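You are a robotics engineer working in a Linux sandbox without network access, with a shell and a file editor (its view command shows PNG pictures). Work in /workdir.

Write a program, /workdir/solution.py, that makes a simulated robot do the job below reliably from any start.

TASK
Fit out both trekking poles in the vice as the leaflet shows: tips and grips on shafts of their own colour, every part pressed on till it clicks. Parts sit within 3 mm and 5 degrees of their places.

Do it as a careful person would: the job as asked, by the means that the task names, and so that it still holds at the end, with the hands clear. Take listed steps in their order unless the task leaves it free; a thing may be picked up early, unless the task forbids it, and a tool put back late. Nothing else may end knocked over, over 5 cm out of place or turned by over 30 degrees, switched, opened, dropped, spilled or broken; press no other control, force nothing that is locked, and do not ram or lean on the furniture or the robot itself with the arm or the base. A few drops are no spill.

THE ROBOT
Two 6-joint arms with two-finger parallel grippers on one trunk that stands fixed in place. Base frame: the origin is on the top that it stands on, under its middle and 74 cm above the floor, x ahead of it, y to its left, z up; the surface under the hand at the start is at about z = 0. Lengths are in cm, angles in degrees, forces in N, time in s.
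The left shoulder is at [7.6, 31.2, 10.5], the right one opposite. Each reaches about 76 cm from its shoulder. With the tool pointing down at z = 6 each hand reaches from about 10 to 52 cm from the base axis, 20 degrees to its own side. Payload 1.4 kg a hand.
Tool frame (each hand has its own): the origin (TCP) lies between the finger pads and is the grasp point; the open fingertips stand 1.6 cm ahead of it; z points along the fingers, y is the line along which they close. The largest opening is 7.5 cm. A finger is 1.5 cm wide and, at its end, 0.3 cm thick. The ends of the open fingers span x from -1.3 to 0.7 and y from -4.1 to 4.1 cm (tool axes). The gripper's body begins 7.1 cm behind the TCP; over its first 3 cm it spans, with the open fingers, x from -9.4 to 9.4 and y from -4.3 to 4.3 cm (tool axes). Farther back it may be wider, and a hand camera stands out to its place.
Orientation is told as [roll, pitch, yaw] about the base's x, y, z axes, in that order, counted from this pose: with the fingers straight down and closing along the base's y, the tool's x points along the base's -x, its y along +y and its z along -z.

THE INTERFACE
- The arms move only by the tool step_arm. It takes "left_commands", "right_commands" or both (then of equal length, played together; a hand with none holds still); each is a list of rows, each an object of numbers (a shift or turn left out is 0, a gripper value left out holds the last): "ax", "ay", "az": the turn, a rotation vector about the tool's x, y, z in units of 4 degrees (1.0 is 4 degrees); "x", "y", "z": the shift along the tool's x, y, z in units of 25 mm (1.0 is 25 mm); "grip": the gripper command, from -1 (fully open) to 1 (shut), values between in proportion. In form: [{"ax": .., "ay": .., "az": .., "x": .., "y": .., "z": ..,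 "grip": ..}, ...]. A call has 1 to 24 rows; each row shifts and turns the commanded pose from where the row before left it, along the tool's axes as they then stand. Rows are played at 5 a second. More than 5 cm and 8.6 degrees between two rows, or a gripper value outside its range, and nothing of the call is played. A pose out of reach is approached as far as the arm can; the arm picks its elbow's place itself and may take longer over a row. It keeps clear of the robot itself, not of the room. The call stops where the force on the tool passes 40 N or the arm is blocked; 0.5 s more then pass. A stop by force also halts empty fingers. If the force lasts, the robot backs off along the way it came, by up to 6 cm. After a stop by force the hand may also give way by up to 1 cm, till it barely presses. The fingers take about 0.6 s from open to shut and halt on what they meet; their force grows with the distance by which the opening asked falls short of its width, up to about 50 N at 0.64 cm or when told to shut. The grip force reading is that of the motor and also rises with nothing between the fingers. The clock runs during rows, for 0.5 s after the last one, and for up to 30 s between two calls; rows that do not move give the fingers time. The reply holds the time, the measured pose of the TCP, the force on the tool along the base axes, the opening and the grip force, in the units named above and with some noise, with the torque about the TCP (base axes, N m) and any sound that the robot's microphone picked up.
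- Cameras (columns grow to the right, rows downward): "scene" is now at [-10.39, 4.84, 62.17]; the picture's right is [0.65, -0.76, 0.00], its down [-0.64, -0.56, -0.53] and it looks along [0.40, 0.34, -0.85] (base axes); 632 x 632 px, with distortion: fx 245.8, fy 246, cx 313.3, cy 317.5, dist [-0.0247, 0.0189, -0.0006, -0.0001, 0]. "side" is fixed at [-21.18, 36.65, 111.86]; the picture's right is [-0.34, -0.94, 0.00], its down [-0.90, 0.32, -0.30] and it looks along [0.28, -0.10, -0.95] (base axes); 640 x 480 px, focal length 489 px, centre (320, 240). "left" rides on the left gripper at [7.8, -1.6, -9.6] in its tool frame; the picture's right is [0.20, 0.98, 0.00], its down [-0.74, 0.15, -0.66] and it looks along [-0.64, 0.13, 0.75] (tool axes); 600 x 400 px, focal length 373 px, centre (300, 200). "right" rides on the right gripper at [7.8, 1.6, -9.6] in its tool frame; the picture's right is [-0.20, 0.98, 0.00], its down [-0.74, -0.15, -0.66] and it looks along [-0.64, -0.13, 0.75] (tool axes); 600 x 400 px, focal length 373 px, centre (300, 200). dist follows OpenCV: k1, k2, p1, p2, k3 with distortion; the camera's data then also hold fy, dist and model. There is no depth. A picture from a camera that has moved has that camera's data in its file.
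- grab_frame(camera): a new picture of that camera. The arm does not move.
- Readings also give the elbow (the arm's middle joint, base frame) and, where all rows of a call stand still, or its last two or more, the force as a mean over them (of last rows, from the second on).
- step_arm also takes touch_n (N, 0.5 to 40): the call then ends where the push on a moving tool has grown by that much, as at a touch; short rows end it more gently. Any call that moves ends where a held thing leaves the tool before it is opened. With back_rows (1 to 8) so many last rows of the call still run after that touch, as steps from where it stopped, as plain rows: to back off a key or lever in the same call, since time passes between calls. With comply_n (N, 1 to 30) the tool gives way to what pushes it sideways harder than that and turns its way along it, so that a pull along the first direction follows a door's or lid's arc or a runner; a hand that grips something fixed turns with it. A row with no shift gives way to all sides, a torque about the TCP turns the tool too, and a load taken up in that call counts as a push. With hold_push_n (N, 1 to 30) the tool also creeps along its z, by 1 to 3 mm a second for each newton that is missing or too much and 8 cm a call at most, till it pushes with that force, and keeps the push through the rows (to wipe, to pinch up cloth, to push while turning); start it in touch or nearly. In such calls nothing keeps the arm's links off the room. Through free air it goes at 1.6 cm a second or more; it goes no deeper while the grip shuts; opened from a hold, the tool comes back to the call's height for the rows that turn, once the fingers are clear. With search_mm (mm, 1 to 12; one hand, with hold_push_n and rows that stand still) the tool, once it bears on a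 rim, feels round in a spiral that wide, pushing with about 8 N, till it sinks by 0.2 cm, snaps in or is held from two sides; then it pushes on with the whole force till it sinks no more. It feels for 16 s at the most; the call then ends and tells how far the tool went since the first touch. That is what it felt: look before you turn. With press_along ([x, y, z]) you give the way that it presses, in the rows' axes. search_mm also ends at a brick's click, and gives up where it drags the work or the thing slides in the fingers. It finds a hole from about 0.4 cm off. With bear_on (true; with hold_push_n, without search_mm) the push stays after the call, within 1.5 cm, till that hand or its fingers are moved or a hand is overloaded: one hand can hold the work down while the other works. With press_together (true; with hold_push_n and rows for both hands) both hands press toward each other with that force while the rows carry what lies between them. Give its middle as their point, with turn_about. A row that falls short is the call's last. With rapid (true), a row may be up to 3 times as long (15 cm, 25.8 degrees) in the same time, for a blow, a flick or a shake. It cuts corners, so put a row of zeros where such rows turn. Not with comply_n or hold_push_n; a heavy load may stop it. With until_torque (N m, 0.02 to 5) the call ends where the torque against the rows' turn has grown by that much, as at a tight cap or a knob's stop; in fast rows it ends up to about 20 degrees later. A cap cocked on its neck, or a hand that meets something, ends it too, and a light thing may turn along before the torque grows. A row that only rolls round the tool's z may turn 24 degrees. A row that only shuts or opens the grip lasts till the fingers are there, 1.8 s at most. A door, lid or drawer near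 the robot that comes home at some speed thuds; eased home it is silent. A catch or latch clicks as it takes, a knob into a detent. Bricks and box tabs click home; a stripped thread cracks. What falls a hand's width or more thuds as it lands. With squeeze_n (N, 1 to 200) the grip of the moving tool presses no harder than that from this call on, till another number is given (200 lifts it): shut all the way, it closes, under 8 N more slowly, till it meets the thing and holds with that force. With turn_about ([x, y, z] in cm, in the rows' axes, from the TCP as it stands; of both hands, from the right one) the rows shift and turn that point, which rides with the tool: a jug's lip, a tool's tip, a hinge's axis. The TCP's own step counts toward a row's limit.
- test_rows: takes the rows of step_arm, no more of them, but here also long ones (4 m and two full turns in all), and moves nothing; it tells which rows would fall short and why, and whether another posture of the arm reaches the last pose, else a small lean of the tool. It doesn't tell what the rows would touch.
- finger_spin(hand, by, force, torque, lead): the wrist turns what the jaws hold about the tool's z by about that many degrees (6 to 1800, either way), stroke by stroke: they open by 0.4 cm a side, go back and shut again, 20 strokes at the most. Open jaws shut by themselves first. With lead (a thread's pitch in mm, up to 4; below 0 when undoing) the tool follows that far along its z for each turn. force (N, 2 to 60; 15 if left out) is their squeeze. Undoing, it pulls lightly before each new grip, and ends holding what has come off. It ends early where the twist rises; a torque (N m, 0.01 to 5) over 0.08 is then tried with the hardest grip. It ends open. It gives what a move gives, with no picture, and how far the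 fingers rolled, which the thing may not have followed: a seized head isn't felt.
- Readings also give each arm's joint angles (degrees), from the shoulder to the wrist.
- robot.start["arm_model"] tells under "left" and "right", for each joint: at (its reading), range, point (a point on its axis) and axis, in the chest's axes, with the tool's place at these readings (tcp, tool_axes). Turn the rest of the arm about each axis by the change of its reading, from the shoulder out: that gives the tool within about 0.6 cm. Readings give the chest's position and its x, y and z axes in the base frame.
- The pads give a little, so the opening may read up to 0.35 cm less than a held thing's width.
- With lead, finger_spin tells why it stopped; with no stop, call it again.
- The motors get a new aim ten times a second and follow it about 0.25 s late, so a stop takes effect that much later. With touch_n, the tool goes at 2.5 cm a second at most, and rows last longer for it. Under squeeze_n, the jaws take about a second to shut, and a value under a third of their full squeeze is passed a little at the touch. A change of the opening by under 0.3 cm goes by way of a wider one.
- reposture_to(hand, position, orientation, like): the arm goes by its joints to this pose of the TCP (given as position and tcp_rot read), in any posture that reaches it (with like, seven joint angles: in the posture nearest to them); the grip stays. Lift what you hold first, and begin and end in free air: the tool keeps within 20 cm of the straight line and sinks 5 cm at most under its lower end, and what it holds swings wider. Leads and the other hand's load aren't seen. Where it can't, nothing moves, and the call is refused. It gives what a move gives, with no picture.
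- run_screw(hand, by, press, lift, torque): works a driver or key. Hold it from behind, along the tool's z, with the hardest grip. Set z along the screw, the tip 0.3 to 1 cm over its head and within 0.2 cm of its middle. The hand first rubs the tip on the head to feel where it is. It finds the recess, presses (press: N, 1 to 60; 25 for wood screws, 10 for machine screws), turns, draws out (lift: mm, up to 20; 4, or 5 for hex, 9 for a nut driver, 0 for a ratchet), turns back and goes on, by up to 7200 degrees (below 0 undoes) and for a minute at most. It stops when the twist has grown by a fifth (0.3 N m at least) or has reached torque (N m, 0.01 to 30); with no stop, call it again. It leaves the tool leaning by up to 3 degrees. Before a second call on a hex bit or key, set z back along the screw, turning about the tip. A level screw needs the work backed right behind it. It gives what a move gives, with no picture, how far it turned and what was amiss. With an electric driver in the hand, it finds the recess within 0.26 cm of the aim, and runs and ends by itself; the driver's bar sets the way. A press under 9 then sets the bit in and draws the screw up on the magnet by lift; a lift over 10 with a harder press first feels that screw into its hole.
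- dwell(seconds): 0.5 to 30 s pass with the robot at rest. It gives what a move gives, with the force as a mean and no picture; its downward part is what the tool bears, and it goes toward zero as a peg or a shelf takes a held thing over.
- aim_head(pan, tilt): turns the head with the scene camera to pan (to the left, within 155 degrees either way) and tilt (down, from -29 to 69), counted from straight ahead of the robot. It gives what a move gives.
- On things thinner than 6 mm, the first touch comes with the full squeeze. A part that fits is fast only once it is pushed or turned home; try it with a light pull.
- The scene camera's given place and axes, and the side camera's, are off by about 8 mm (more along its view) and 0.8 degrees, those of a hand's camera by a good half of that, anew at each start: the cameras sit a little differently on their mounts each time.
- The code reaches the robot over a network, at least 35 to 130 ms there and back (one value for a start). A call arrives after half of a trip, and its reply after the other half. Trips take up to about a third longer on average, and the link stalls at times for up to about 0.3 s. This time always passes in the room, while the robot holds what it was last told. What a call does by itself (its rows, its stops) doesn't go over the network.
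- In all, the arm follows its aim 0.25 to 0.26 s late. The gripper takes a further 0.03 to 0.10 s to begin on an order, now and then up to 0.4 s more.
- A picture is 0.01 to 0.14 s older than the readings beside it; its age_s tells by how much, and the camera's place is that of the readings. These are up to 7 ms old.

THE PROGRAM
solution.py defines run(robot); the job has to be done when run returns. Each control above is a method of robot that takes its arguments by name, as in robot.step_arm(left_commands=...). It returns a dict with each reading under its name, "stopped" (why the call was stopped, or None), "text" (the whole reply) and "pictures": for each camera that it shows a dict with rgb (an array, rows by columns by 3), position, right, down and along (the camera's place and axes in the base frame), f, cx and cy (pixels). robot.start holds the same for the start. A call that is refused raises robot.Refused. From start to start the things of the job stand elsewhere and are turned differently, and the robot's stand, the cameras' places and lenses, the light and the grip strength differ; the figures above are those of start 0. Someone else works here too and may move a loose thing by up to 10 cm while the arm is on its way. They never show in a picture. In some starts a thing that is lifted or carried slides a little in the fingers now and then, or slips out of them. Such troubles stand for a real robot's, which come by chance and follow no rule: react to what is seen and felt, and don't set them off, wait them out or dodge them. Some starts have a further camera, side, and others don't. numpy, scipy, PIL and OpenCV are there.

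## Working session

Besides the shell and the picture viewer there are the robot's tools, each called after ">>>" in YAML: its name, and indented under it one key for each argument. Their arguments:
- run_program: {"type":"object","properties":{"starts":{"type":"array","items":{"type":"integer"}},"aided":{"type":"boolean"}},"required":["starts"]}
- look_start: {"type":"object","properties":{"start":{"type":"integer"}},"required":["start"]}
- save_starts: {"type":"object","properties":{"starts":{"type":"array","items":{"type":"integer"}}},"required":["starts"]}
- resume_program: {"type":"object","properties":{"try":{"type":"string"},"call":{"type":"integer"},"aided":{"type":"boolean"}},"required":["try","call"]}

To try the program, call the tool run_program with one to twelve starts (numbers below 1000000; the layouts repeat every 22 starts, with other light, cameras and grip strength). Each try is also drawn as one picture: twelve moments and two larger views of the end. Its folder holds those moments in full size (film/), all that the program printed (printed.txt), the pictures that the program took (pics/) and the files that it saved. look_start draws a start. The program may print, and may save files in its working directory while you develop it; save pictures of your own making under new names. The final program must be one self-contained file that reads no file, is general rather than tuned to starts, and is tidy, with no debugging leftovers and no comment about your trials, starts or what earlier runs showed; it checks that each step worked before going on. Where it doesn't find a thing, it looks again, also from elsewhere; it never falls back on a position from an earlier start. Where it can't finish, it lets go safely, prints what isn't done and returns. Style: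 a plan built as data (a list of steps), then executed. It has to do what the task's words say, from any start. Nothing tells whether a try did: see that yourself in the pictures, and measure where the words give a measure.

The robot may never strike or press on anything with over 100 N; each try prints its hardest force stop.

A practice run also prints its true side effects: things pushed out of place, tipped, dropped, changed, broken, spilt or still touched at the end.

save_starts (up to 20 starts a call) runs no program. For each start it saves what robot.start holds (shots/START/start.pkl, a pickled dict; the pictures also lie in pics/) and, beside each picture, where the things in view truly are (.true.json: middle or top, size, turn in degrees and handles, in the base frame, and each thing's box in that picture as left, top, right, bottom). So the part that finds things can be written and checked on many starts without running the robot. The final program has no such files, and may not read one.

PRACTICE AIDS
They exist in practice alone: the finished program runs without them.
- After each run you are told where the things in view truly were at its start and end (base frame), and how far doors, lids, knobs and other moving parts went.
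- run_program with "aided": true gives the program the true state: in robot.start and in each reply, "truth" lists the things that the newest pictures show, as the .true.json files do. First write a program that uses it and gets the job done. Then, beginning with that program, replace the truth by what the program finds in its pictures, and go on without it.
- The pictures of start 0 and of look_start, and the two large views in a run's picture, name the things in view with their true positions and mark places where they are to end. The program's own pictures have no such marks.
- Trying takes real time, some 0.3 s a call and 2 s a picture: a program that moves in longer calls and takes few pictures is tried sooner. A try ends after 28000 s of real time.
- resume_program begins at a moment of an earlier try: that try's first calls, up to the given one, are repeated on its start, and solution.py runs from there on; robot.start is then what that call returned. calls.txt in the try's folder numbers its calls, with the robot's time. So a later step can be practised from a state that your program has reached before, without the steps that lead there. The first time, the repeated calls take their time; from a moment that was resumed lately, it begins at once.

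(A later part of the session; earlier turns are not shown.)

```bash
cd /workdir; sed -n 520,570p src/p7_job.py; cat src/p5_belief.py src/p5b_stray.py
```

```text
                    trouble = None
                    self.recover(part)
                if not (self.arm and self.arm.load):
                    self.take(part)
                self.put(part)
            except (Trouble, self.robot.Refused) as error:
                self.troubles, trouble = self.troubles + 1, error
                print(f'{part}: {error}')
            if self.belief.things[part].frame == 'vice':
                return
        raise Trouble(trouble or 'it cannot be brought onto its stub')

    def park(self):
        for arm in sorted(self.arms, key=lambda arm: arm is not self.arm):
            arm.rest()

    def give_up(self):
        """Lay down what is held and take the hands clear, as far as that can be done."""
        self.attempts = 3
        held = [part for part in PARTS if self.belief.things[part].frame == 'part' and self.arm.load]
        steps = [functools.partial(step, part) for part in held for step in ([self.let_go] if self.on_stub(part) else [self.recover, self.put])]
        for step in [*steps, self.park]:
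            try:
                step()
            except (Trouble, self.robot.Refused) as error:
                print(f'While giving up: {error}')


PLAN = ([('survey the bench', Fitter.begin)]
        + [(f'fit the {part}', Fitter.fit_out, part) for part in PARTS]
        + [('take the hands clear', Fitter.park)])


def run(robot):
    fitter = Fitter(robot)
    for index, (name, step, *arguments) in enumerate(PLAN):
        try:
            step(fitter, *arguments)
        except (Trouble, robot.Refused) as error:
            print(f'Could not {name}: {error}.')
            fitter.give_up()
            print('Not done:', ', '.join(left[0] for left in PLAN[index:]))
            return
    print('Both poles are fitted out.')


# ---------------------------------------------------------------- what is known, and how well

SIDES = ('left', 'right')


class Belief:
    """A Kalman filter over the errors of both arms and the poses of the frames that carry things.

    The frames 'left' and 'right' are the tools; 'part' carries the part in work.
    """

    SLOTS = {name: slice(6 * i, 6 * i + 6)
             for i, name in enumerate((*SIDES, 'left camera', 'right camera', 'vice', *COLOURS, 'leaflet', 'part'))}
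    ERRORS = {'left': slice(54, 68), 'right': slice(68, 82)}
    # A tool strays this much from its arm's model, and strays anew as the joints travel.
    STRAY = spread(0.06, 0.06, 0.06, 0.2, 0.2, 0.2)

    def __init__(self):
        self.things, self.random = bench(), np.random.default_rng(0)
        self.x, self.P, self.rests, self.arms = np.zeros(82), np.zeros((82, 82)), {}, {}

    def add_arm(self, arm):
        self.arms[arm.side], slot = arm, self.ERRORS[arm.side]
        mean = np.array([0, 0.4, 0, 2, 0, 0, 0.05, 0.05, 0.7, 0, -1, 0, 0, 0])
        deviations = np.array([0.4, 0.6, 0.6, 2.3, 1.4, 2.8, 0.1, 0.1, 0.6, 0.5, 0.6, 0.7, 0.7, 0.5])
        # The readings are trimmed to be about right at the arm's home, which ties the shift to the other errors.
        home = lambda errors: arm.linkage.bent(Linkage.HOME, errors)[-1][:3, 3]
        tie = np.eye(14)
        tie[11:, :11] = np.transpose([home(np.zeros(14)) - home(step) for step in np.eye(14)[:11]])
        self.x[slot], self.P[slot, slot] = tie @ mean, tie @ np.diag(deviations ** 2) @ tie.T
        self.loosen(arm.side, self.STRAY)
        self.attach(f'{arm.side} camera', arm.side, arm.mount, spread(0.45, 0.35, 0.5, 0.4, 0.4, 0.4))

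    def loosen(self, frame, deviations):
        slot = self.SLOTS[frame]
        self.P[slot, slot] += np.diag(np.square(deviations))

    def attach(self, frame, parent, rest, deviations):
        """Start a frame afresh, at a pose in its parent."""
        slot = self.SLOTS[frame]
        self.rests[frame] = parent, rest
        self.x[slot] = self.P[slot] = self.P[:, slot] = 0
        self.loosen(frame, deviations)

    def forget_stray(self, side, travel):
        """Allow for the joints of an arm having travelled so many degrees."""
        slot, kept = self.SLOTS[side], 0.95 * math.exp(-travel / 25)
        self.x[slot] *= kept
        self.P[slot] *= kept
        self.P[:, slot] *= kept
        self.loosen(side, self.STRAY * math.sqrt(1 - kept ** 2))

    def links(self, side, q, x=None):
        """The true poses of an arm's links when its joints read q."""
        x = self.x if x is None else x
        links = self.arms[side].linkage.bent(q, x[self.ERRORS[side]])
        return dict(zip(('column', 'upper', 'fore'), links), tool=nudge(links[-1], x[self.SLOTS[side]]), base=shift())

    def pose(self, name, x=None):
        """The true pose of a thing or a frame."""
        x = self.x if x is None else x
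        if name in self.things:
            return self.pose(self.things[name].frame, x) @ self.things[name].at
        if name in self.rests:
            parent, rest = self.rests[name]
            return self.pose(parent, x) @ nudge(rest, x[self.SLOTS[name]])
        return self.links(name, self.arms[name].q, x)['tool'] if name in SIDES else shift()

    def joints_for(self, side, tool):
        """What the joints read when the tool is truly there; None if it cannot get there."""
        linkage, errors = self.arms[side].linkage, self.x[self.ERRORS[side]]
        true = linkage.joints(inverse(linkage.stand(errors)) @ nudge(tool, -self.x[self.SLOTS[side]]))
        if true is None:
            return None
        q = true - linkage.play(true - linkage.play(true, errors), errors)
        return q if linkage.leeway(q) > 0.5 else None

    def solids(self):
        """All things whose place is known, by name, as (shape, pose)."""
        frames = {name: self.pose(name) for name in ('base', *self.rests)}
        return {name: (thing.shape, frames[thing.frame] @ thing.at) for name, thing in self.things.items() if thing.frame in frames}

    def scenery(self):
        """The things and the arms, by name."""
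        return self.solids() | {f'{side} {i}': solid for side, arm in self.arms.items() for i, solid in enumerate(arm.solids(arm.q))}

    def edges(self, picture, frame):
        """The edges that a frame should show, and how their pixels move with it. A tool shows those of its fingers."""
        solids, camera = self.scenery(), self.pose(picture.camera)
        names = [name for name, thing in self.things.items() if thing.frame == frame]
        names += [f'{frame} {i}' for i in (0, 1, 3, 4) if frame in SIDES]
        e = picture.outline(camera, list(solids.values()), [list(solids).index(name) for name in names])
        e['name'] = np.array(list(solids))[e['who']]
        e['flow'] = picture.flow(camera, e['point'])
        return e

    def sway(self, picture, frame):
        """How a frame shifts and turns about the camera with each number of the state."""
        seen = lambda x: inverse(self.pose(picture.camera, x)) @ self.pose(frame, x)
        camera, back = self.pose(picture.camera), inverse(seen(self.x))
        steps = [camera @ seen(self.x + 1e-4 * step) @ back for step in np.eye(len(self.x))]
        return np.transpose([between(camera, step) for step in steps]) / 1e-4

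    def search(self, picture, e, sway, trust):
        """Move the state to where the edges fit best, by sampling what is uncertain about them."""
        values, vectors = np.linalg.eigh(self.P)
        root = vectors * np.sqrt(np.maximum(values, 0)) * trust
        e = keep(e, self.random.permutation(len(e['uv']))[:200])
        _, sizes, ways = np.linalg.svd(e['flow'].reshape(-1, 6) @ sway @ root, full_matrices=False)
        sizes = sizes[:6] / math.sqrt(len(e['uv']))
        if sizes[0] < 2.5:
            return
        root = root @ ways[:6].T
        pixels = e['flow'].reshape(-1, 6) @ sway @ root
        mean, cov, count = np.zeros(6), np.eye(6), int(np.clip(np.prod(1 + sizes / 4) * 12, 500, 20000))
        for blur in (5, 4, 3, 2.5, 1.5):
            tries = self.random.multivariate_normal(mean, cov, count)
            score = picture.agreement(e, e['uv'] + (tries @ pixels.T).reshape(count, -1, 2), blur)
            best = tries[np.argsort(0.004 * (tries ** 2).sum(1) - score)[:30]]
            mean, cov, count = best.mean(0), np.cov(best.T) * 1.6, max(500, count // 4)
        self.x = self.x + root @ best[:10].mean(0)

    def fit(self, picture, frame, least=0.55):
        """Learn from the edges of a frame. Returns the share that matches, for each thing in plain view; nothing if they do not fit."""
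        before, sway = self.x, self.sway(picture, frame)
        for stage, reach in enumerate((None, None, 6, 4, 3, 2)):
            e = self.edges(picture, frame)
            if len(e['uv']) < 25:
                break
            if reach is None:
                self.search(picture, e, sway, 0.3 ** stage)
                continue
            offset, match = picture.locate(e, reach)
            J = np.einsum('ni,nij->nj', e['normal'], e['flow']) @ sway
            weight = match / (1 + (2 * offset / reach) ** 2) ** 2 / 4
            told = J.T @ (J * weight[:, None])
            P = self.P @ np.linalg.inv(np.eye(len(told)) + told @ self.P)
            self.x = before + P @ (J.T @ (weight * offset) + told @ (self.x - before))
        else:
            good = (match > 0.3) & (np.abs(offset) < 1.8)
            if good.mean() >= least:
                self.P = (P + P.T) / 2
                return {name: good[e['name'] == name].mean() for name in set(e['name']) if (e['name'] == name).sum() >= 20}
        self.x = before
        return {}

    def settle(self, picture, part, guesses, least=0.55):
        """Put a part at the best fit from guesses (parent, pose, deviations), the likeliest first. Returns whether one fits."""
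        thing = self.things[part]
        states = [(-9, self.x, self.P, self.rests, thing.frame, thing.at)]
        for rank, guess in enumerate(guesses):
            self.x, self.P, self.rests = (item.copy() for item in states[0][1:4])
            self.attach('part', *guess)
            thing.frame, thing.at = 'part', shift()
            share, solids = self.fit(picture, 'part', least).get(part), self.scenery()
            if share:
                shading = picture.shading(self.pose(picture.camera), list(solids.values()), list(solids).index(part))
                states.append((share + 0.6 * shading - 0.03 * rank, self.x, self.P, self.rests, thing.frame, thing.at))
        _, self.x, self.P, self.rests, thing.frame, thing.at = max(states, key=lambda state: state[0])
        return len(states) > 1


# ---------------------------------------------------------------- finding a part that is not in its place

class Evidence:
    """What a picture tells of a missing part, on a grid just above the table.

    It is 1 where the part's paint shows and nothing known explains that, -1 where the part cannot be, else 0.
    """

    STEP, LEVEL = 0.25, 1.0

    def __init__(self, belief, picture, shape):
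        camera = belief.pose(picture.camera) if picture.camera in belief.rests else picture.given
        self.shape, self.eye, self.solids = shape, camera[:3, 3], list(belief.scenery().values())
        axes = np.arange(*TABLE[:2], self.STEP), np.arange(*TABLE[2:], self.STEP), [self.LEVEL]
        points = moved(belief.pose('vice'), np.stack(np.meshgrid(*axes, indexing='ij'), -1)[:, :, 0])
        self.rays, uv = unit(points - self.eye), picture.project(camera, points)
        seen = picture.shows(uv) & (self.rays[..., 2] < -0.4)
        paints, flat = np.full(seen.shape, -1), np.zeros(seen.shape, bool)
        depth, who, paints[seen], _ = cast(self.solids, self.eye, self.rays[seen])
        flat[seen] = self.eye[2] + depth * self.rays[seen][:, 2] < VICE_TOP + 0.1
        self.cells, self.map = points, np.zeros(seen.shape, np.float32)
        if (paints == PAINT['table']).sum() < 400:
            return
        tones = sample(picture.tones, uv.clip(-9, 999))
        tones -= np.percentile(tones[paints == PAINT['table']], 50, 0) - tone(RGB[PAINT['table']])
        blur = np.ones((2 * round(0.022 * np.median(depth) / self.STEP) + 1,) * 2, np.uint8)
        near = {paint: cv2.dilate(np.uint8(paints == paint), blur) > 0 for paint in np.unique(paints[seen])}
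        known = np.min([np.where(near[paint], self.unlike(tones, paint), 99) for paint in near], 0)
        own = self.unlike(tones, shape.coat)
        shows = seen & (own < 3) & (own < known - 1)
        for paint in ('paper', 'robot'):
            shows &= ~near.get(PAINT[paint], np.zeros_like(seen)) | flat & (shape.coat in (PAINT['red'], PAINT['blue']))
        self.map[flat & (own > known + 1)], self.map[shows] = -1, 1

    @staticmethod
    def unlike(tones, paint):
        """How far tones are from a paint in any light and shade, in standard deviations."""
        wants = tone(np.outer((0.3, 0.42, 0.6, 0.8, 1.1), RGB[paint]))
        slack = 0.06 + 0.1 * np.linalg.norm(wants[-1, 1:])
        return np.sqrt(np.min([(((tones - want) / np.float32([0.15, slack, slack])) ** 2).sum(-1) for want in wants], 0))

    def patches(self):
        """Where the paint shows, the largest patch first: its cell, and the spot on which the part would rest there."""
        mask = cv2.morphologyEx(np.uint8(self.map > 0), cv2.MORPH_OPEN, np.ones((2, 2), np.uint8))
        _, _, stats, middles = cv2.connectedComponentsWithStats(cv2.morphologyEx(mask, cv2.MORPH_CLOSE, np.ones((5, 5), np.uint8)))
        areas, found = stats[1:, cv2.CC_STAT_AREA] * self.STEP ** 2, []
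        for index in np.argsort(-areas)[:(areas > 2).sum()][:6]:
            cell = tuple(np.rint(middles[index + 1, ::-1]).astype(int))
            ray = self.rays[cell]
            height = min(VICE_TOP, self.eye[2] + cast(self.solids, self.eye, ray[None])[0][0] * ray[2])
            found.append((cell, self.eye + ray * (height + 1 - self.eye[2]) / ray[2] - UP))
        return found

    def poses(self, cell, spot, tilts):
        """The poses near a patch whose silhouettes cover it best, two for each tilt."""
        half, play = round(1.5 * self.shape.bound / self.STEP) + 6, round((self.shape.bound / 2 + 1) / self.STEP)
        window = lambda array, r: array[np.ix_(*(np.arange(c - r, c + r + 1).clip(0, n - 1) for c, n in zip(cell, array.shape)))]
        rays, around, found = window(self.rays, half).reshape(-1, 3), window(self.map, half + play), []
        along = np.array([self.cells[1, 0] - self.cells[0, 0], self.cells[0, 1] - self.cells[0, 0]])
        for tilt in tilts:
            scored = []
            for yaw in range(0, 360, 10 if tilt % 180 else 360):
                pose = self.shape.resting(spot, yaw, tilt)
                middle = moved(pose, self.shape.middle)
                pose = shift(*self.rays[cell] * (middle[2] - spot[2] - 1) / self.rays[cell][2] * (1, 1, 0)) @ pose
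                outline = np.float32(cast([(self.shape, pose)], self.eye, rays)[1] >= 0).reshape(2 * half + 1, -1)
                _, score, _, best = cv2.minMaxLoc(cv2.matchTemplate(around, outline, cv2.TM_CCORR))
                step = (np.array(best[::-1]) - play) @ along * (self.eye[2] - middle[2]) / (self.eye[2] - self.LEVEL)
                scored.append((score, yaw, shift(*step) @ pose))
            first = max(scored, key=lambda item: item[0])
            others = [item for item in scored if abs(wrapped(item[1] - first[1])) > 90]
            found += [first, *sorted(others, key=lambda item: -item[0])[:1]]
        top = max(item[0] for item in found)
        return [pose for score, _, pose in sorted(found, key=lambda item: -item[0]) if score > 0.6 * top]
```

```bash
cd /workdir; cat src/p1_geometry.py src/p2_solids.py src/p3_bench.py
```

```text
"""Fits out the two trekking poles in the vice.

The readings of the arms are too coarse for a press fit, so each picture of a hand camera is matched
against a solid model of the bench. A Kalman filter keeps what the pictures tell: the errors of the
arms, where the vice and the boards stand, and how a part sits in the fingers. A part that has slipped
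out, or that cannot be fitted as it is held, is stood up on the table and taken anew.

Lengths are in cm and angles in degrees; rotation vectors are in radians.
"""
import contextlib
import functools
import heapq
import itertools
import math
from dataclasses import dataclass

import cv2
import numpy as np
from scipy.spatial import ConvexHull, cKDTree


class Trouble(Exception):
    """A step has not worked."""


# ---------------------------------------------------------------- poses, as 4 x 4 matrices

DOWN = np.diag([-1.0, 1.0, -1.0, 1.0])
UP = np.array([0.0, 0.0, 1.0])


def shift(x=0.0, y=0.0, z=0.0):
    T = np.eye(4)
    T[:3, 3] = x, y, z
    return T


def turn(axis, angle):
    i, j = {'x': (1, 2), 'y': (2, 0), 'z': (0, 1)}[axis]
    T = np.eye(4)
    T[i, i] = T[j, j] = math.cos(math.radians(angle))
    T[j, i] = math.sin(math.radians(angle))
    T[i, j] = -T[j, i]
    return T


def standing(x, y, yaw):
    return shift(x, y) @ turn('z', yaw)


def pointing(position, yaw, lean):
    """A tool pose with the fingers down, their tips leaning out toward yaw."""
    return shift(*position) @ turn('z', yaw) @ turn('y', -lean) @ DOWN


def inverse(T):
    U = np.eye(4)
    U[:3, :3] = T[:3, :3].T
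    U[:3, 3] = -T[:3, 3] @ T[:3, :3]
    return U


def nudge(T, step):
    """T, shifted by step[:3] and turned about its own origin by step[3:]."""
    U = np.eye(4)
    U[:3, :3] = cv2.Rodrigues(np.array(step[3:], float))[0] @ T[:3, :3]
    U[:3, 3] = T[:3, 3] + step[:3]
    return U


def between(A, B):
    """The step that nudges A onto B."""
    R = B[:3, :3] @ A[:3, :3].T
    axis = np.array([R[2, 1] - R[1, 2], R[0, 2] - R[2, 0], R[1, 0] - R[0, 1]])
    size = math.sqrt(axis @ axis) + 1e-15
    return np.concatenate([B[:3, 3] - A[:3, 3], axis * math.atan2(size, np.trace(R) - 1) / size])


def apart(A, B):
    """The distance and the angle between two poses."""
    step = between(A, B)
    return np.linalg.norm(step[:3]), math.degrees(np.linalg.norm(step[3:]))


def moved(T, points):
    return np.asarray(points, float) @ T[:3, :3].T + T[:3, 3]


def unit(v):
    return v / (np.linalg.norm(v, axis=-1, keepdims=True) + 1e-12)


def bearing(v):
    return math.degrees(math.atan2(v[1], v[0]))


def wrapped(angle):
    return (angle + 180) % 360 - 180


def respun(T, yaw):
    """T, spun about its own z so that its y lies across the bearing yaw."""
    return T @ turn('z', bearing(turn('z', yaw)[:3, 1] @ T[:3, :3]) - 90)


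def tilt_of(T, yaw):
    """How far the z of T is tilted from upright toward the bearing yaw."""
    return math.degrees(math.atan2(T[:3, 2] @ turn('z', yaw)[:3, 0], T[2, 2]))


def grid(*axes):
    return np.array(list(itertools.product(*axes)), float)


def spread(x, y, z, roll, pitch, yaw):
    """Standard deviations of a pose."""
    return np.r_[x, y, z, np.radians([roll, pitch, yaw])]


# ---------------------------------------------------------------- the arm's joints

class Linkage:
    """The nominal kinematics of one arm."""

    LIMITS = np.array([[-148, 173], [-88, 118], [2, 175], [-88, 88], [2, 178], [-118, 118]], float)
    HOME = np.array([0, 25, 72.5, 82.5, 90, 0], float)
    SHOULDER, UPPER, FORE, DROP, HAND = (2.0, 0, 10.5), 26.4, (24.5, 0, 6.0), 7.4, (4.4, 0, 16.63)

    def __init__(self, side):
        self.sign = 1 if side == 'left' else -1
        self.base = np.array([6.0, 30.0 * self.sign, 0.0])

    def links(self, q):
        """The frames of the column, the upper arm, the forearm, the wrist and the tool."""
        column = shift(*self.base) @ turn('z', -self.sign * q[0])
        upper = column @ shift(*self.SHOULDER) @ turn('y', q[1])
        fore = upper @ shift(z=self.UPPER) @ turn('y', q[2] - 90)
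        wrist = fore @ shift(*self.FORE) @ turn('y', q[3] - 90)
        hand = wrist @ shift(z=-self.DROP) @ turn('x', self.sign * (q[4] - 90)) @ turn('z', self.sign * q[5])
        return [column, upper, fore, wrist, hand @ DOWN @ shift(*self.HAND)]

    def joints(self, T):
        """The joint angles for a tool pose, or None where the arm is too short."""
        wrist = moved(T, np.negative(self.HAND)) - self.base
        swing = bearing(wrist)
        M = turn('z', -swing) @ T @ DOWN
        pitch = math.atan2(M[0, 2], M[2, 2])
        out = math.hypot(wrist[0], wrist[1]) - self.SHOULDER[0] + self.DROP * math.sin(pitch)
        high = wrist[2] - self.SHOULDER[2] + self.DROP * math.cos(pitch)
        span = math.hypot(out, high)
        cos = (self.UPPER ** 2 + span ** 2 - np.dot(self.FORE, self.FORE)) / (2 * self.UPPER * span)
        if abs(cos) > 1:
            return None
        upper = math.atan2(out, high) - math.acos(cos)
        fore = math.atan2(out - self.UPPER * math.sin(upper), high - self.UPPER * math.cos(upper))
        fore += math.atan2(self.FORE[2], self.FORE[0])
        wag = math.asin(np.clip(-M[1, 2], -1, 1))
        return np.degrees([-self.sign * math.radians(swing), upper, fore - upper, pitch + math.pi - fore,
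                           math.pi / 2 + self.sign * wag, self.sign * math.atan2(M[1, 0], M[1, 1])])

    def leeway(self, q):
        """How far the joints are from their ends."""
        return -99 if q is None else min((q - self.LIMITS[:, 0]).min(), (self.LIMITS[:, 1] - q).min())

    def play(self, q, errors):
        """How far the real joints are from their readings: errors[:6] are offsets, errors[6:9] tell the sag."""
        upper, fore, wrist = np.radians(np.cumsum(q[1:4] - (0, 90, 90)))
        moments = [0.3 * self.UPPER * math.sin(upper), 0.2 * (self.FORE[0] * math.cos(fore) + self.FORE[2] * math.sin(fore)),
                   -1.67 * math.sin(wrist)]
        return errors[:6] + np.array([0, *errors[6:9] * np.cumsum(moments[::-1])[::-1], 0, 0])

    def stand(self, errors):
        """How the real arm stands: errors[9:11] tilt it, errors[11:] shift it."""
        return shift(*self.base + errors[11:]) @ turn('x', errors[9]) @ turn('y', errors[10]) @ shift(*-self.base)

    def bent(self, q, errors):
        """The links of the real arm."""
        return list(self.stand(errors) @ self.links(q + self.play(q, errors)))


# ---------------------------------------------------------------- solids

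PAINTS = {'table': (228, 196, 146), 'board': (138, 93, 60), 'vice': (107, 113, 117), 'paper': (240, 225, 200),
          'red': (200, 42, 30), 'blue': (42, 82, 145), 'steel': (225, 212, 190), 'black': (42, 40, 37),
          'grey': (92, 90, 84), 'robot': (80, 71, 60), 'hollow': (20, 19, 17)}
PAINT = {name: i for i, name in enumerate(PAINTS)}
RGB = np.array(list(PAINTS.values()), float)


class Turned:
    """A solid of revolution about z, from knots (radius, height[, paint of the band that follows])."""

    def __init__(self, paint, *knots):
        self.knots = np.array([k[:2] for k in knots], float)
        self.coat, self.paint = PAINT[paint], np.array([PAINT[k[2] if len(k) > 2 else paint] for k in knots[:-1]])
        step = np.diff(self.knots, axis=0)
        self.length = np.hypot(*step.T)
        self.normal = np.c_[step[:, 1], -step[:, 0]] / self.length[:, None]
        self.top = self.knots[:, 1].max()
        self.middle = np.array([0, 0, self.top / 2])
        self.bound = np.hypot(self.knots[:, 0], self.knots[:, 1] - self.top / 2).max()
        rings = np.concatenate([np.linspace(a, b, math.ceil(n / 1.2), endpoint=False)
                                for a, b, n in zip(self.knots, self.knots[1:], self.length)])
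        self.cloud = np.array([(r * math.cos(a), r * math.sin(a), z)
                               for r, z in rings for a in np.arange(0, 2 * math.pi, 1 / max(r, 0.7))])

    def resting(self, spot, yaw, tilt):
        """The pose tilted toward yaw in which the solid rests on a spot, with its middle right above."""
        T = turn('z', yaw) @ turn('y', tilt) @ shift(*-self.middle)
        lowest = ((self.knots[:, 1] - self.top / 2) * T[2, 2] - self.knots[:, 0] * abs(T[2, 0])).min()
        return shift(*spot - lowest * UP) @ T

    def width(self, height):
        """The greatest width within a finger's breadth of a height."""
        return 2 * np.hypot(*self.cloud[np.abs(self.cloud[:, 2] - height) < 1.3, :2].T).max()

    def hit(self, eye, rays):
        """Distance, paint and normal where rays from the eye first meet the solid."""
        (r0, z0), (dr, dz) = self.knots[:-1].T, np.diff(self.knots, axis=0).T
        flat = np.abs(dz) < 1e-4
        slope = dr / np.where(flat, 1, dz)
        at_eye, rate = r0 + slope * (eye[2] - z0), slope * rays[:, 2:]
        a = (rays[:, :2] ** 2).sum(1)[:, None] - rate ** 2
        b = (rays[:, :2] @ eye[:2])[:, None] - at_eye * rate
        c = eye[:2] @ eye[:2] - at_eye ** 2
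        with np.errstate(invalid='ignore', divide='ignore'):
            t = np.where(flat, (z0 - eye[2]) / rays[:, 2:], (-b - np.sign(dz) * np.sqrt(b * b - a * c)) / a)
            r = np.hypot(eye[0] + t * rays[:, :1], eye[1] + t * rays[:, 1:2])
            share = np.where(flat, (r - r0) / dr, (eye[2] + t * rays[:, 2:] - z0) / dz)
            t = np.where((share >= 0) & (share <= 1) & (t > 0), t, np.inf)
        band, t = t.argmin(1), t.min(1)
        out = unit(eye[:2] + np.where(np.isfinite(t), t, 0)[:, None] * rays[:, :2])
        return t, self.paint[band], np.c_[out * self.normal[band, :1], self.normal[band, 1]]

    def edges(self, eye, gap):
        """Points and tangents of the outline, the creases and the borders of paints, as the eye sees them."""
        away, facing = math.hypot(eye[0], eye[1]) + 1e-9, math.atan2(eye[1], eye[0])
        with np.errstate(invalid='ignore', divide='ignore'):
            cos = (self.normal * (self.knots[:-1] - [0, eye[2]])).sum(1) / (self.normal[:, 0] * away)
        found = []
        for i in np.flatnonzero(np.abs(cos) < 1):
            n = max(1, round(self.length[i] / gap))
            found += [(i + (k + 0.5) / n, facing + sign * math.acos(cos[i]), 1) for k in range(n) for sign in (-1, 1)]
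        for i in range(1, len(self.knots) - 1):
            (r, z), below, above = self.knots[i], self.normal[i - 1], self.normal[i]
            n = max(8, round(2 * math.pi * r / gap))
            angles = 2 * math.pi * (np.arange(n) + 0.5) / n
            view = np.c_[away * np.cos(angles) - r, np.full(n, eye[2] - z)]
            lower, upper = view @ below > 0, view @ above > 0
            seen = (lower != upper) & (below[0] * above[1] > below[1] * above[0])
            if self.paint[i] != self.paint[i - 1] or below @ above < 0.3:
                seen |= lower & upper
            found += [(i, facing + angle, 0) for angle in angles[seen]]
        place, angle, upright = np.array(found).T
        i = place.astype(int)
        step = self.knots[i + 1] - self.knots[i]
        r, z = (self.knots[i] + (place - i)[:, None] * step).T
        c, s = np.cos(angle), np.sin(angle)
        along = np.where(upright[:, None], np.c_[step[:, 0] * c, step[:, 0] * s, step[:, 1]], np.c_[-s, c, 0 * c])
        return np.c_[r * c, r * s, z], unit(along)


class Block:
    """A convex solid, from its corners."""

    def __init__(self, paint, corners):
        self.corners, self.paint = np.array(corners, float), PAINT[paint]
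        hull = ConvexHull(self.corners)
        self.planes = hull.equations
        self.faces = np.unique(self.planes.round(5), axis=0)
        low, high = self.corners.min(0), self.corners.max(0)
        self.middle = (low + high) / 2
        self.bound = np.linalg.norm(self.corners - self.middle, axis=1).max()
        self.ridges = [(*self.corners[np.delete(hull.simplices[f], j)], f, g)
                       for f, near in enumerate(hull.neighbors) for j, g in enumerate(near)
                       if f < g and self.planes[f, :3] @ self.planes[g, :3] < 0.99999]
        cloud = grid(*(np.linspace(a, b, math.ceil((b - a) / 2) + 1) for a, b in zip(low, high)))
        outer = np.any([self.gap(cloud + step) > 0.3 for step in 2 * np.r_[np.eye(3), -np.eye(3)[:2]]], 0)
        self.cloud = cloud[(self.gap(cloud) < 0.3) & outer]

    def gap(self, points):
        """How far points lie outside, at least."""
        return (self.faces[:, :3] @ points.T + self.faces[:, 3:]).max(0)

    def hit(self, eye, rays):
        rate = rays @ self.planes[:, :3].T
        t = -(self.planes[:, :3] @ eye + self.planes[:, 3]) / np.where(rate == 0, 1e-12, rate)
        enter = np.where(rate < 0, t, -np.inf)
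        near, far = enter.max(1), np.where(rate >= 0, t, np.inf).min(1)
        return (np.where((near < far) & (near > 0), near, np.inf), np.full(len(rays), self.paint),
                self.planes[enter.argmax(1), :3])

    def edges(self, eye, gap):
        front = self.planes[:, :3] @ eye + self.planes[:, 3] > 0
        points, along = [], []
        for a, b, f, g in self.ridges:
            if front[f] != front[g] or (front[f] and self.planes[f, :3] @ self.planes[g, :3] < 0.3):
                n = max(1, round(np.linalg.norm(b - a) / gap / 2))
                points.append(a + np.outer((np.arange(n) + 0.5) / n, b - a))
                along.append(np.tile(unit(b - a), (n, 1)))
        return np.concatenate(points), np.concatenate(along)


def box(paint, xs, ys, zs):
    return Block(paint, grid(xs, ys, zs))


# ---------------------------------------------------------------- what stands on the bench

@dataclass
class Thing:
    shape: object
    frame: str
    at: np.ndarray


COLOURS = ('red', 'blue')
VICE_TOP, BOARD_TOP = 3.2, 1.0
# In the frame of the vice: the table (x0, x1, y0, y1), and points on the walls behind it and at its left end.
TABLE = (-25, 44, -69, 69)
WALLS = np.r_[grid((43,), np.arange(-69, 70, 4), np.arange(4, 42, 4)), grid(np.arange(-30, 43, 4), (68,), np.arange(4, 54, 4))]
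STUBS = {('red', 'thin'): 13.5, ('red', 'thick'): 4.5, ('blue', 'thin'): -4.5, ('blue', 'thick'): -13.5}
PEGS = {'tip': (-1, -3), 'basket': (4.5, 3), 'foot': (-2, 3), 'grip': (5.5, -3), 'cap': (-6.8, -0.5)}


def part_shapes(colour):
    return {
        'tip': Turned(colour, (0, 0), (1.13, 0), (1.13, 1.11), (0.8, 1.11), (0.8, 2.74), (0.52, 4.67),
                      (0.49, 6.59), (0.22, 6.59, 'black'), (0.22, 7.16, 'black'), (0, 7.16)),
        'basket': Turned('black', (0.82, 0), (1.25, 0), (1.25, 0.2), (2.51, 0.84), (2.52, 1.22), (1.25, 0.7), (1.25, 1.6),
                         (0.82, 1.6), (0.82, 0)),
        'foot': Turned('grey', (0, 2, 'hollow'), (0.55, 2, 'hollow'), (0.55, 0), (0.92, 0), (1.11, 2.19), (1.27, 2.39),
                       (1.27, 3.32), (1.09, 3.61), (0, 3.61)),
        'grip': Turned(colour, (0, 0), (1.7, 0), (1.83, 0.22), (1.8, 0.66), (1.46, 1.8), (1.5, 3.41), (1.59, 5.93),
                       (1.54, 7.49), (1.4, 9.44), (1.65, 10.99), (0.79, 10.99), (0.79, 11.78), (0.65, 11.9), (0, 11.9)),
        'cap': Turned('black', (0, 1.1, 'hollow'), (0.85, 1.1, 'hollow'), (0.85, 0), (1.65, 0), (1.77, 0.24), (1.78, 1.18),
                      (1.56, 1.6), (1.02, 1.86), (0, 2.01))}


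def stub_shape(colour, r):
    return Turned(colour, (0, 0), (r + 0.4, 0), (r + 0.4, 0.2), (r, 0.2), (r, 2.57, 'steel'), (r, 4.16, 'steel'),
                  (r - 0.13, 4.31, 'steel'), (0, 4.31))


def peg_place(colour, kind):
    x, y = PEGS[kind]
    return shift(x, y if colour == 'red' else -y, BOARD_TOP)


def bench():
    """All things by name, each in the frame that carries it."""
    leaflet = [(x, y, z) for x, z in ((-9.65, 0), (5, 26.5), (9.65, 0)) for y in (-21, 21)]
    things = {'vice bar': Thing(box('vice', (-2.37, 2.37), (-17.95, 17.95), (0, VICE_TOP)), 'vice', shift()),
              'leaflet stand': Thing(Block('paper', leaflet), 'leaflet', shift()),
              'neck': Thing(Turned('robot', (0, 0), (4.8, 0), (4.8, 5), (3, 7.5), (3, 10.6), (0, 10.6)), 'base', shift()),
              'mast': Thing(Turned('robot', (0, 0), (2.2, 0), (2.2, 40), (0, 40)), 'base', shift(z=10) @ turn('y', -14))}
    for end in (1, -1):
        things[f'vice tab {end}'] = Thing(box('vice', (-1.18, 1.18), (17.95 * end, 20.15 * end), (0, 0.45)), 'vice', shift())
    for (colour, size), y in STUBS.items():
        things[f'{colour} {size} stub'] = Thing(stub_shape(colour, 0.59 if size == 'thin' else 0.89), 'vice', shift(0, y, VICE_TOP))
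    for colour in COLOURS:
        things[f'{colour} board'] = Thing(box('board', (-9.44, 9.44), (-6.42, 6.42), (0, BOARD_TOP)), colour, shift())
        for kind, shape in part_shapes(colour).items():
            things[f'{colour} {kind}'] = Thing(shape, colour, peg_place(colour, kind))
    return things


class Body:
    """The solids of one arm."""

    # sections of a finger: z, front x, back x, inner y, outer y
    FINGER = [(1.58, 0.69, -0.53, 0, 0.28), (-1.03, 0.67, -2.76, 0.065, 0.755), (-4.35, 0.7, -5.84, 0.305, 2.11),
              (-6.2, 0.9, -8.7, 0.4, 2.3)]

    def __init__(self, sign):
        self.fingers = []
        for way in (1, -1):
            rings = [[(x, way * y, s[0]) for x in s[1:3] for y in s[3:]] for s in self.FINGER]
            self.fingers += [(Block('robot', a + b), way) for a, b in zip(rings, rings[1:])]
        self.rail = box('robot', (-9.4, 0.95), (-4.3, 4.3), (-10, -6.2))
        stalk = np.r_[grid((-1.5,), (-0.5, 0.5), (-14, -13)), grid((8,), (-0.5, 0.5), (-11, -10)) - (0, 1.7 * sign, 0)]
        self.hand = [self.rail, box('robot', (-7.4, -1.4), (-3, 3), (-20, -10)), Block('robot', stalk),
                     box('robot', (6.9, 10.1), (-1.4 - 1.75 * sign, 1.4 - 1.75 * sign), (-12.1, -8.9))]
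        self.column = Turned('robot', (0, 0), (4.1, 0), (4.1, 14), (0, 14))
        self.links = {'upper': Block('robot', np.r_[grid((-1.2, 1.2), (-3.4, 3.4), (-3, 29.4)), grid((-3, 3), (-3.4, 3.4), (-1.2, 27.6))]),
                      'fore': box('robot', (-3.3, 27.5), (-4, 4), (1.5, 9))}
        self.plate = box('robot', (2.5, 9.5), np.add((-9.8, 9.8), 30 * sign), (0, 0.6))
        self.socket = box('robot', (3, 9), np.add((-6.7, 6.7), 30 * sign), (0, 6))
        # points on what the hand may meet of its own arm, by link
        self.own = {'base': np.r_[self.socket.cloud, self.plate.cloud], 'column': self.column.cloud,
                    'upper': grid((0.5,), np.linspace(-4, 4, 5), np.arange(0, 25, 1.5))}
        self.corners = np.concatenate([block.corners for block in self.hand])
        self.tips = grid(self.FINGER[0][1:3], (0,), self.FINGER[0][:1])

    def finger_solids(self, tool, opening):
        return [(block, tool @ shift(y=way * opening / 2)) for block, way in self.fingers]

    def solids(self, links, opening):
        """All of the arm, fingers first, as (shape, pose)."""
        parts = {'base': [self.plate, self.socket], 'column': [self.column], 'tool': self.hand,
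                 **{name: [block] for name, block in self.links.items()}}
        return self.finger_solids(links['tool'], opening) + [(shape, links[name]) for name in parts for shape in parts[name]]
```

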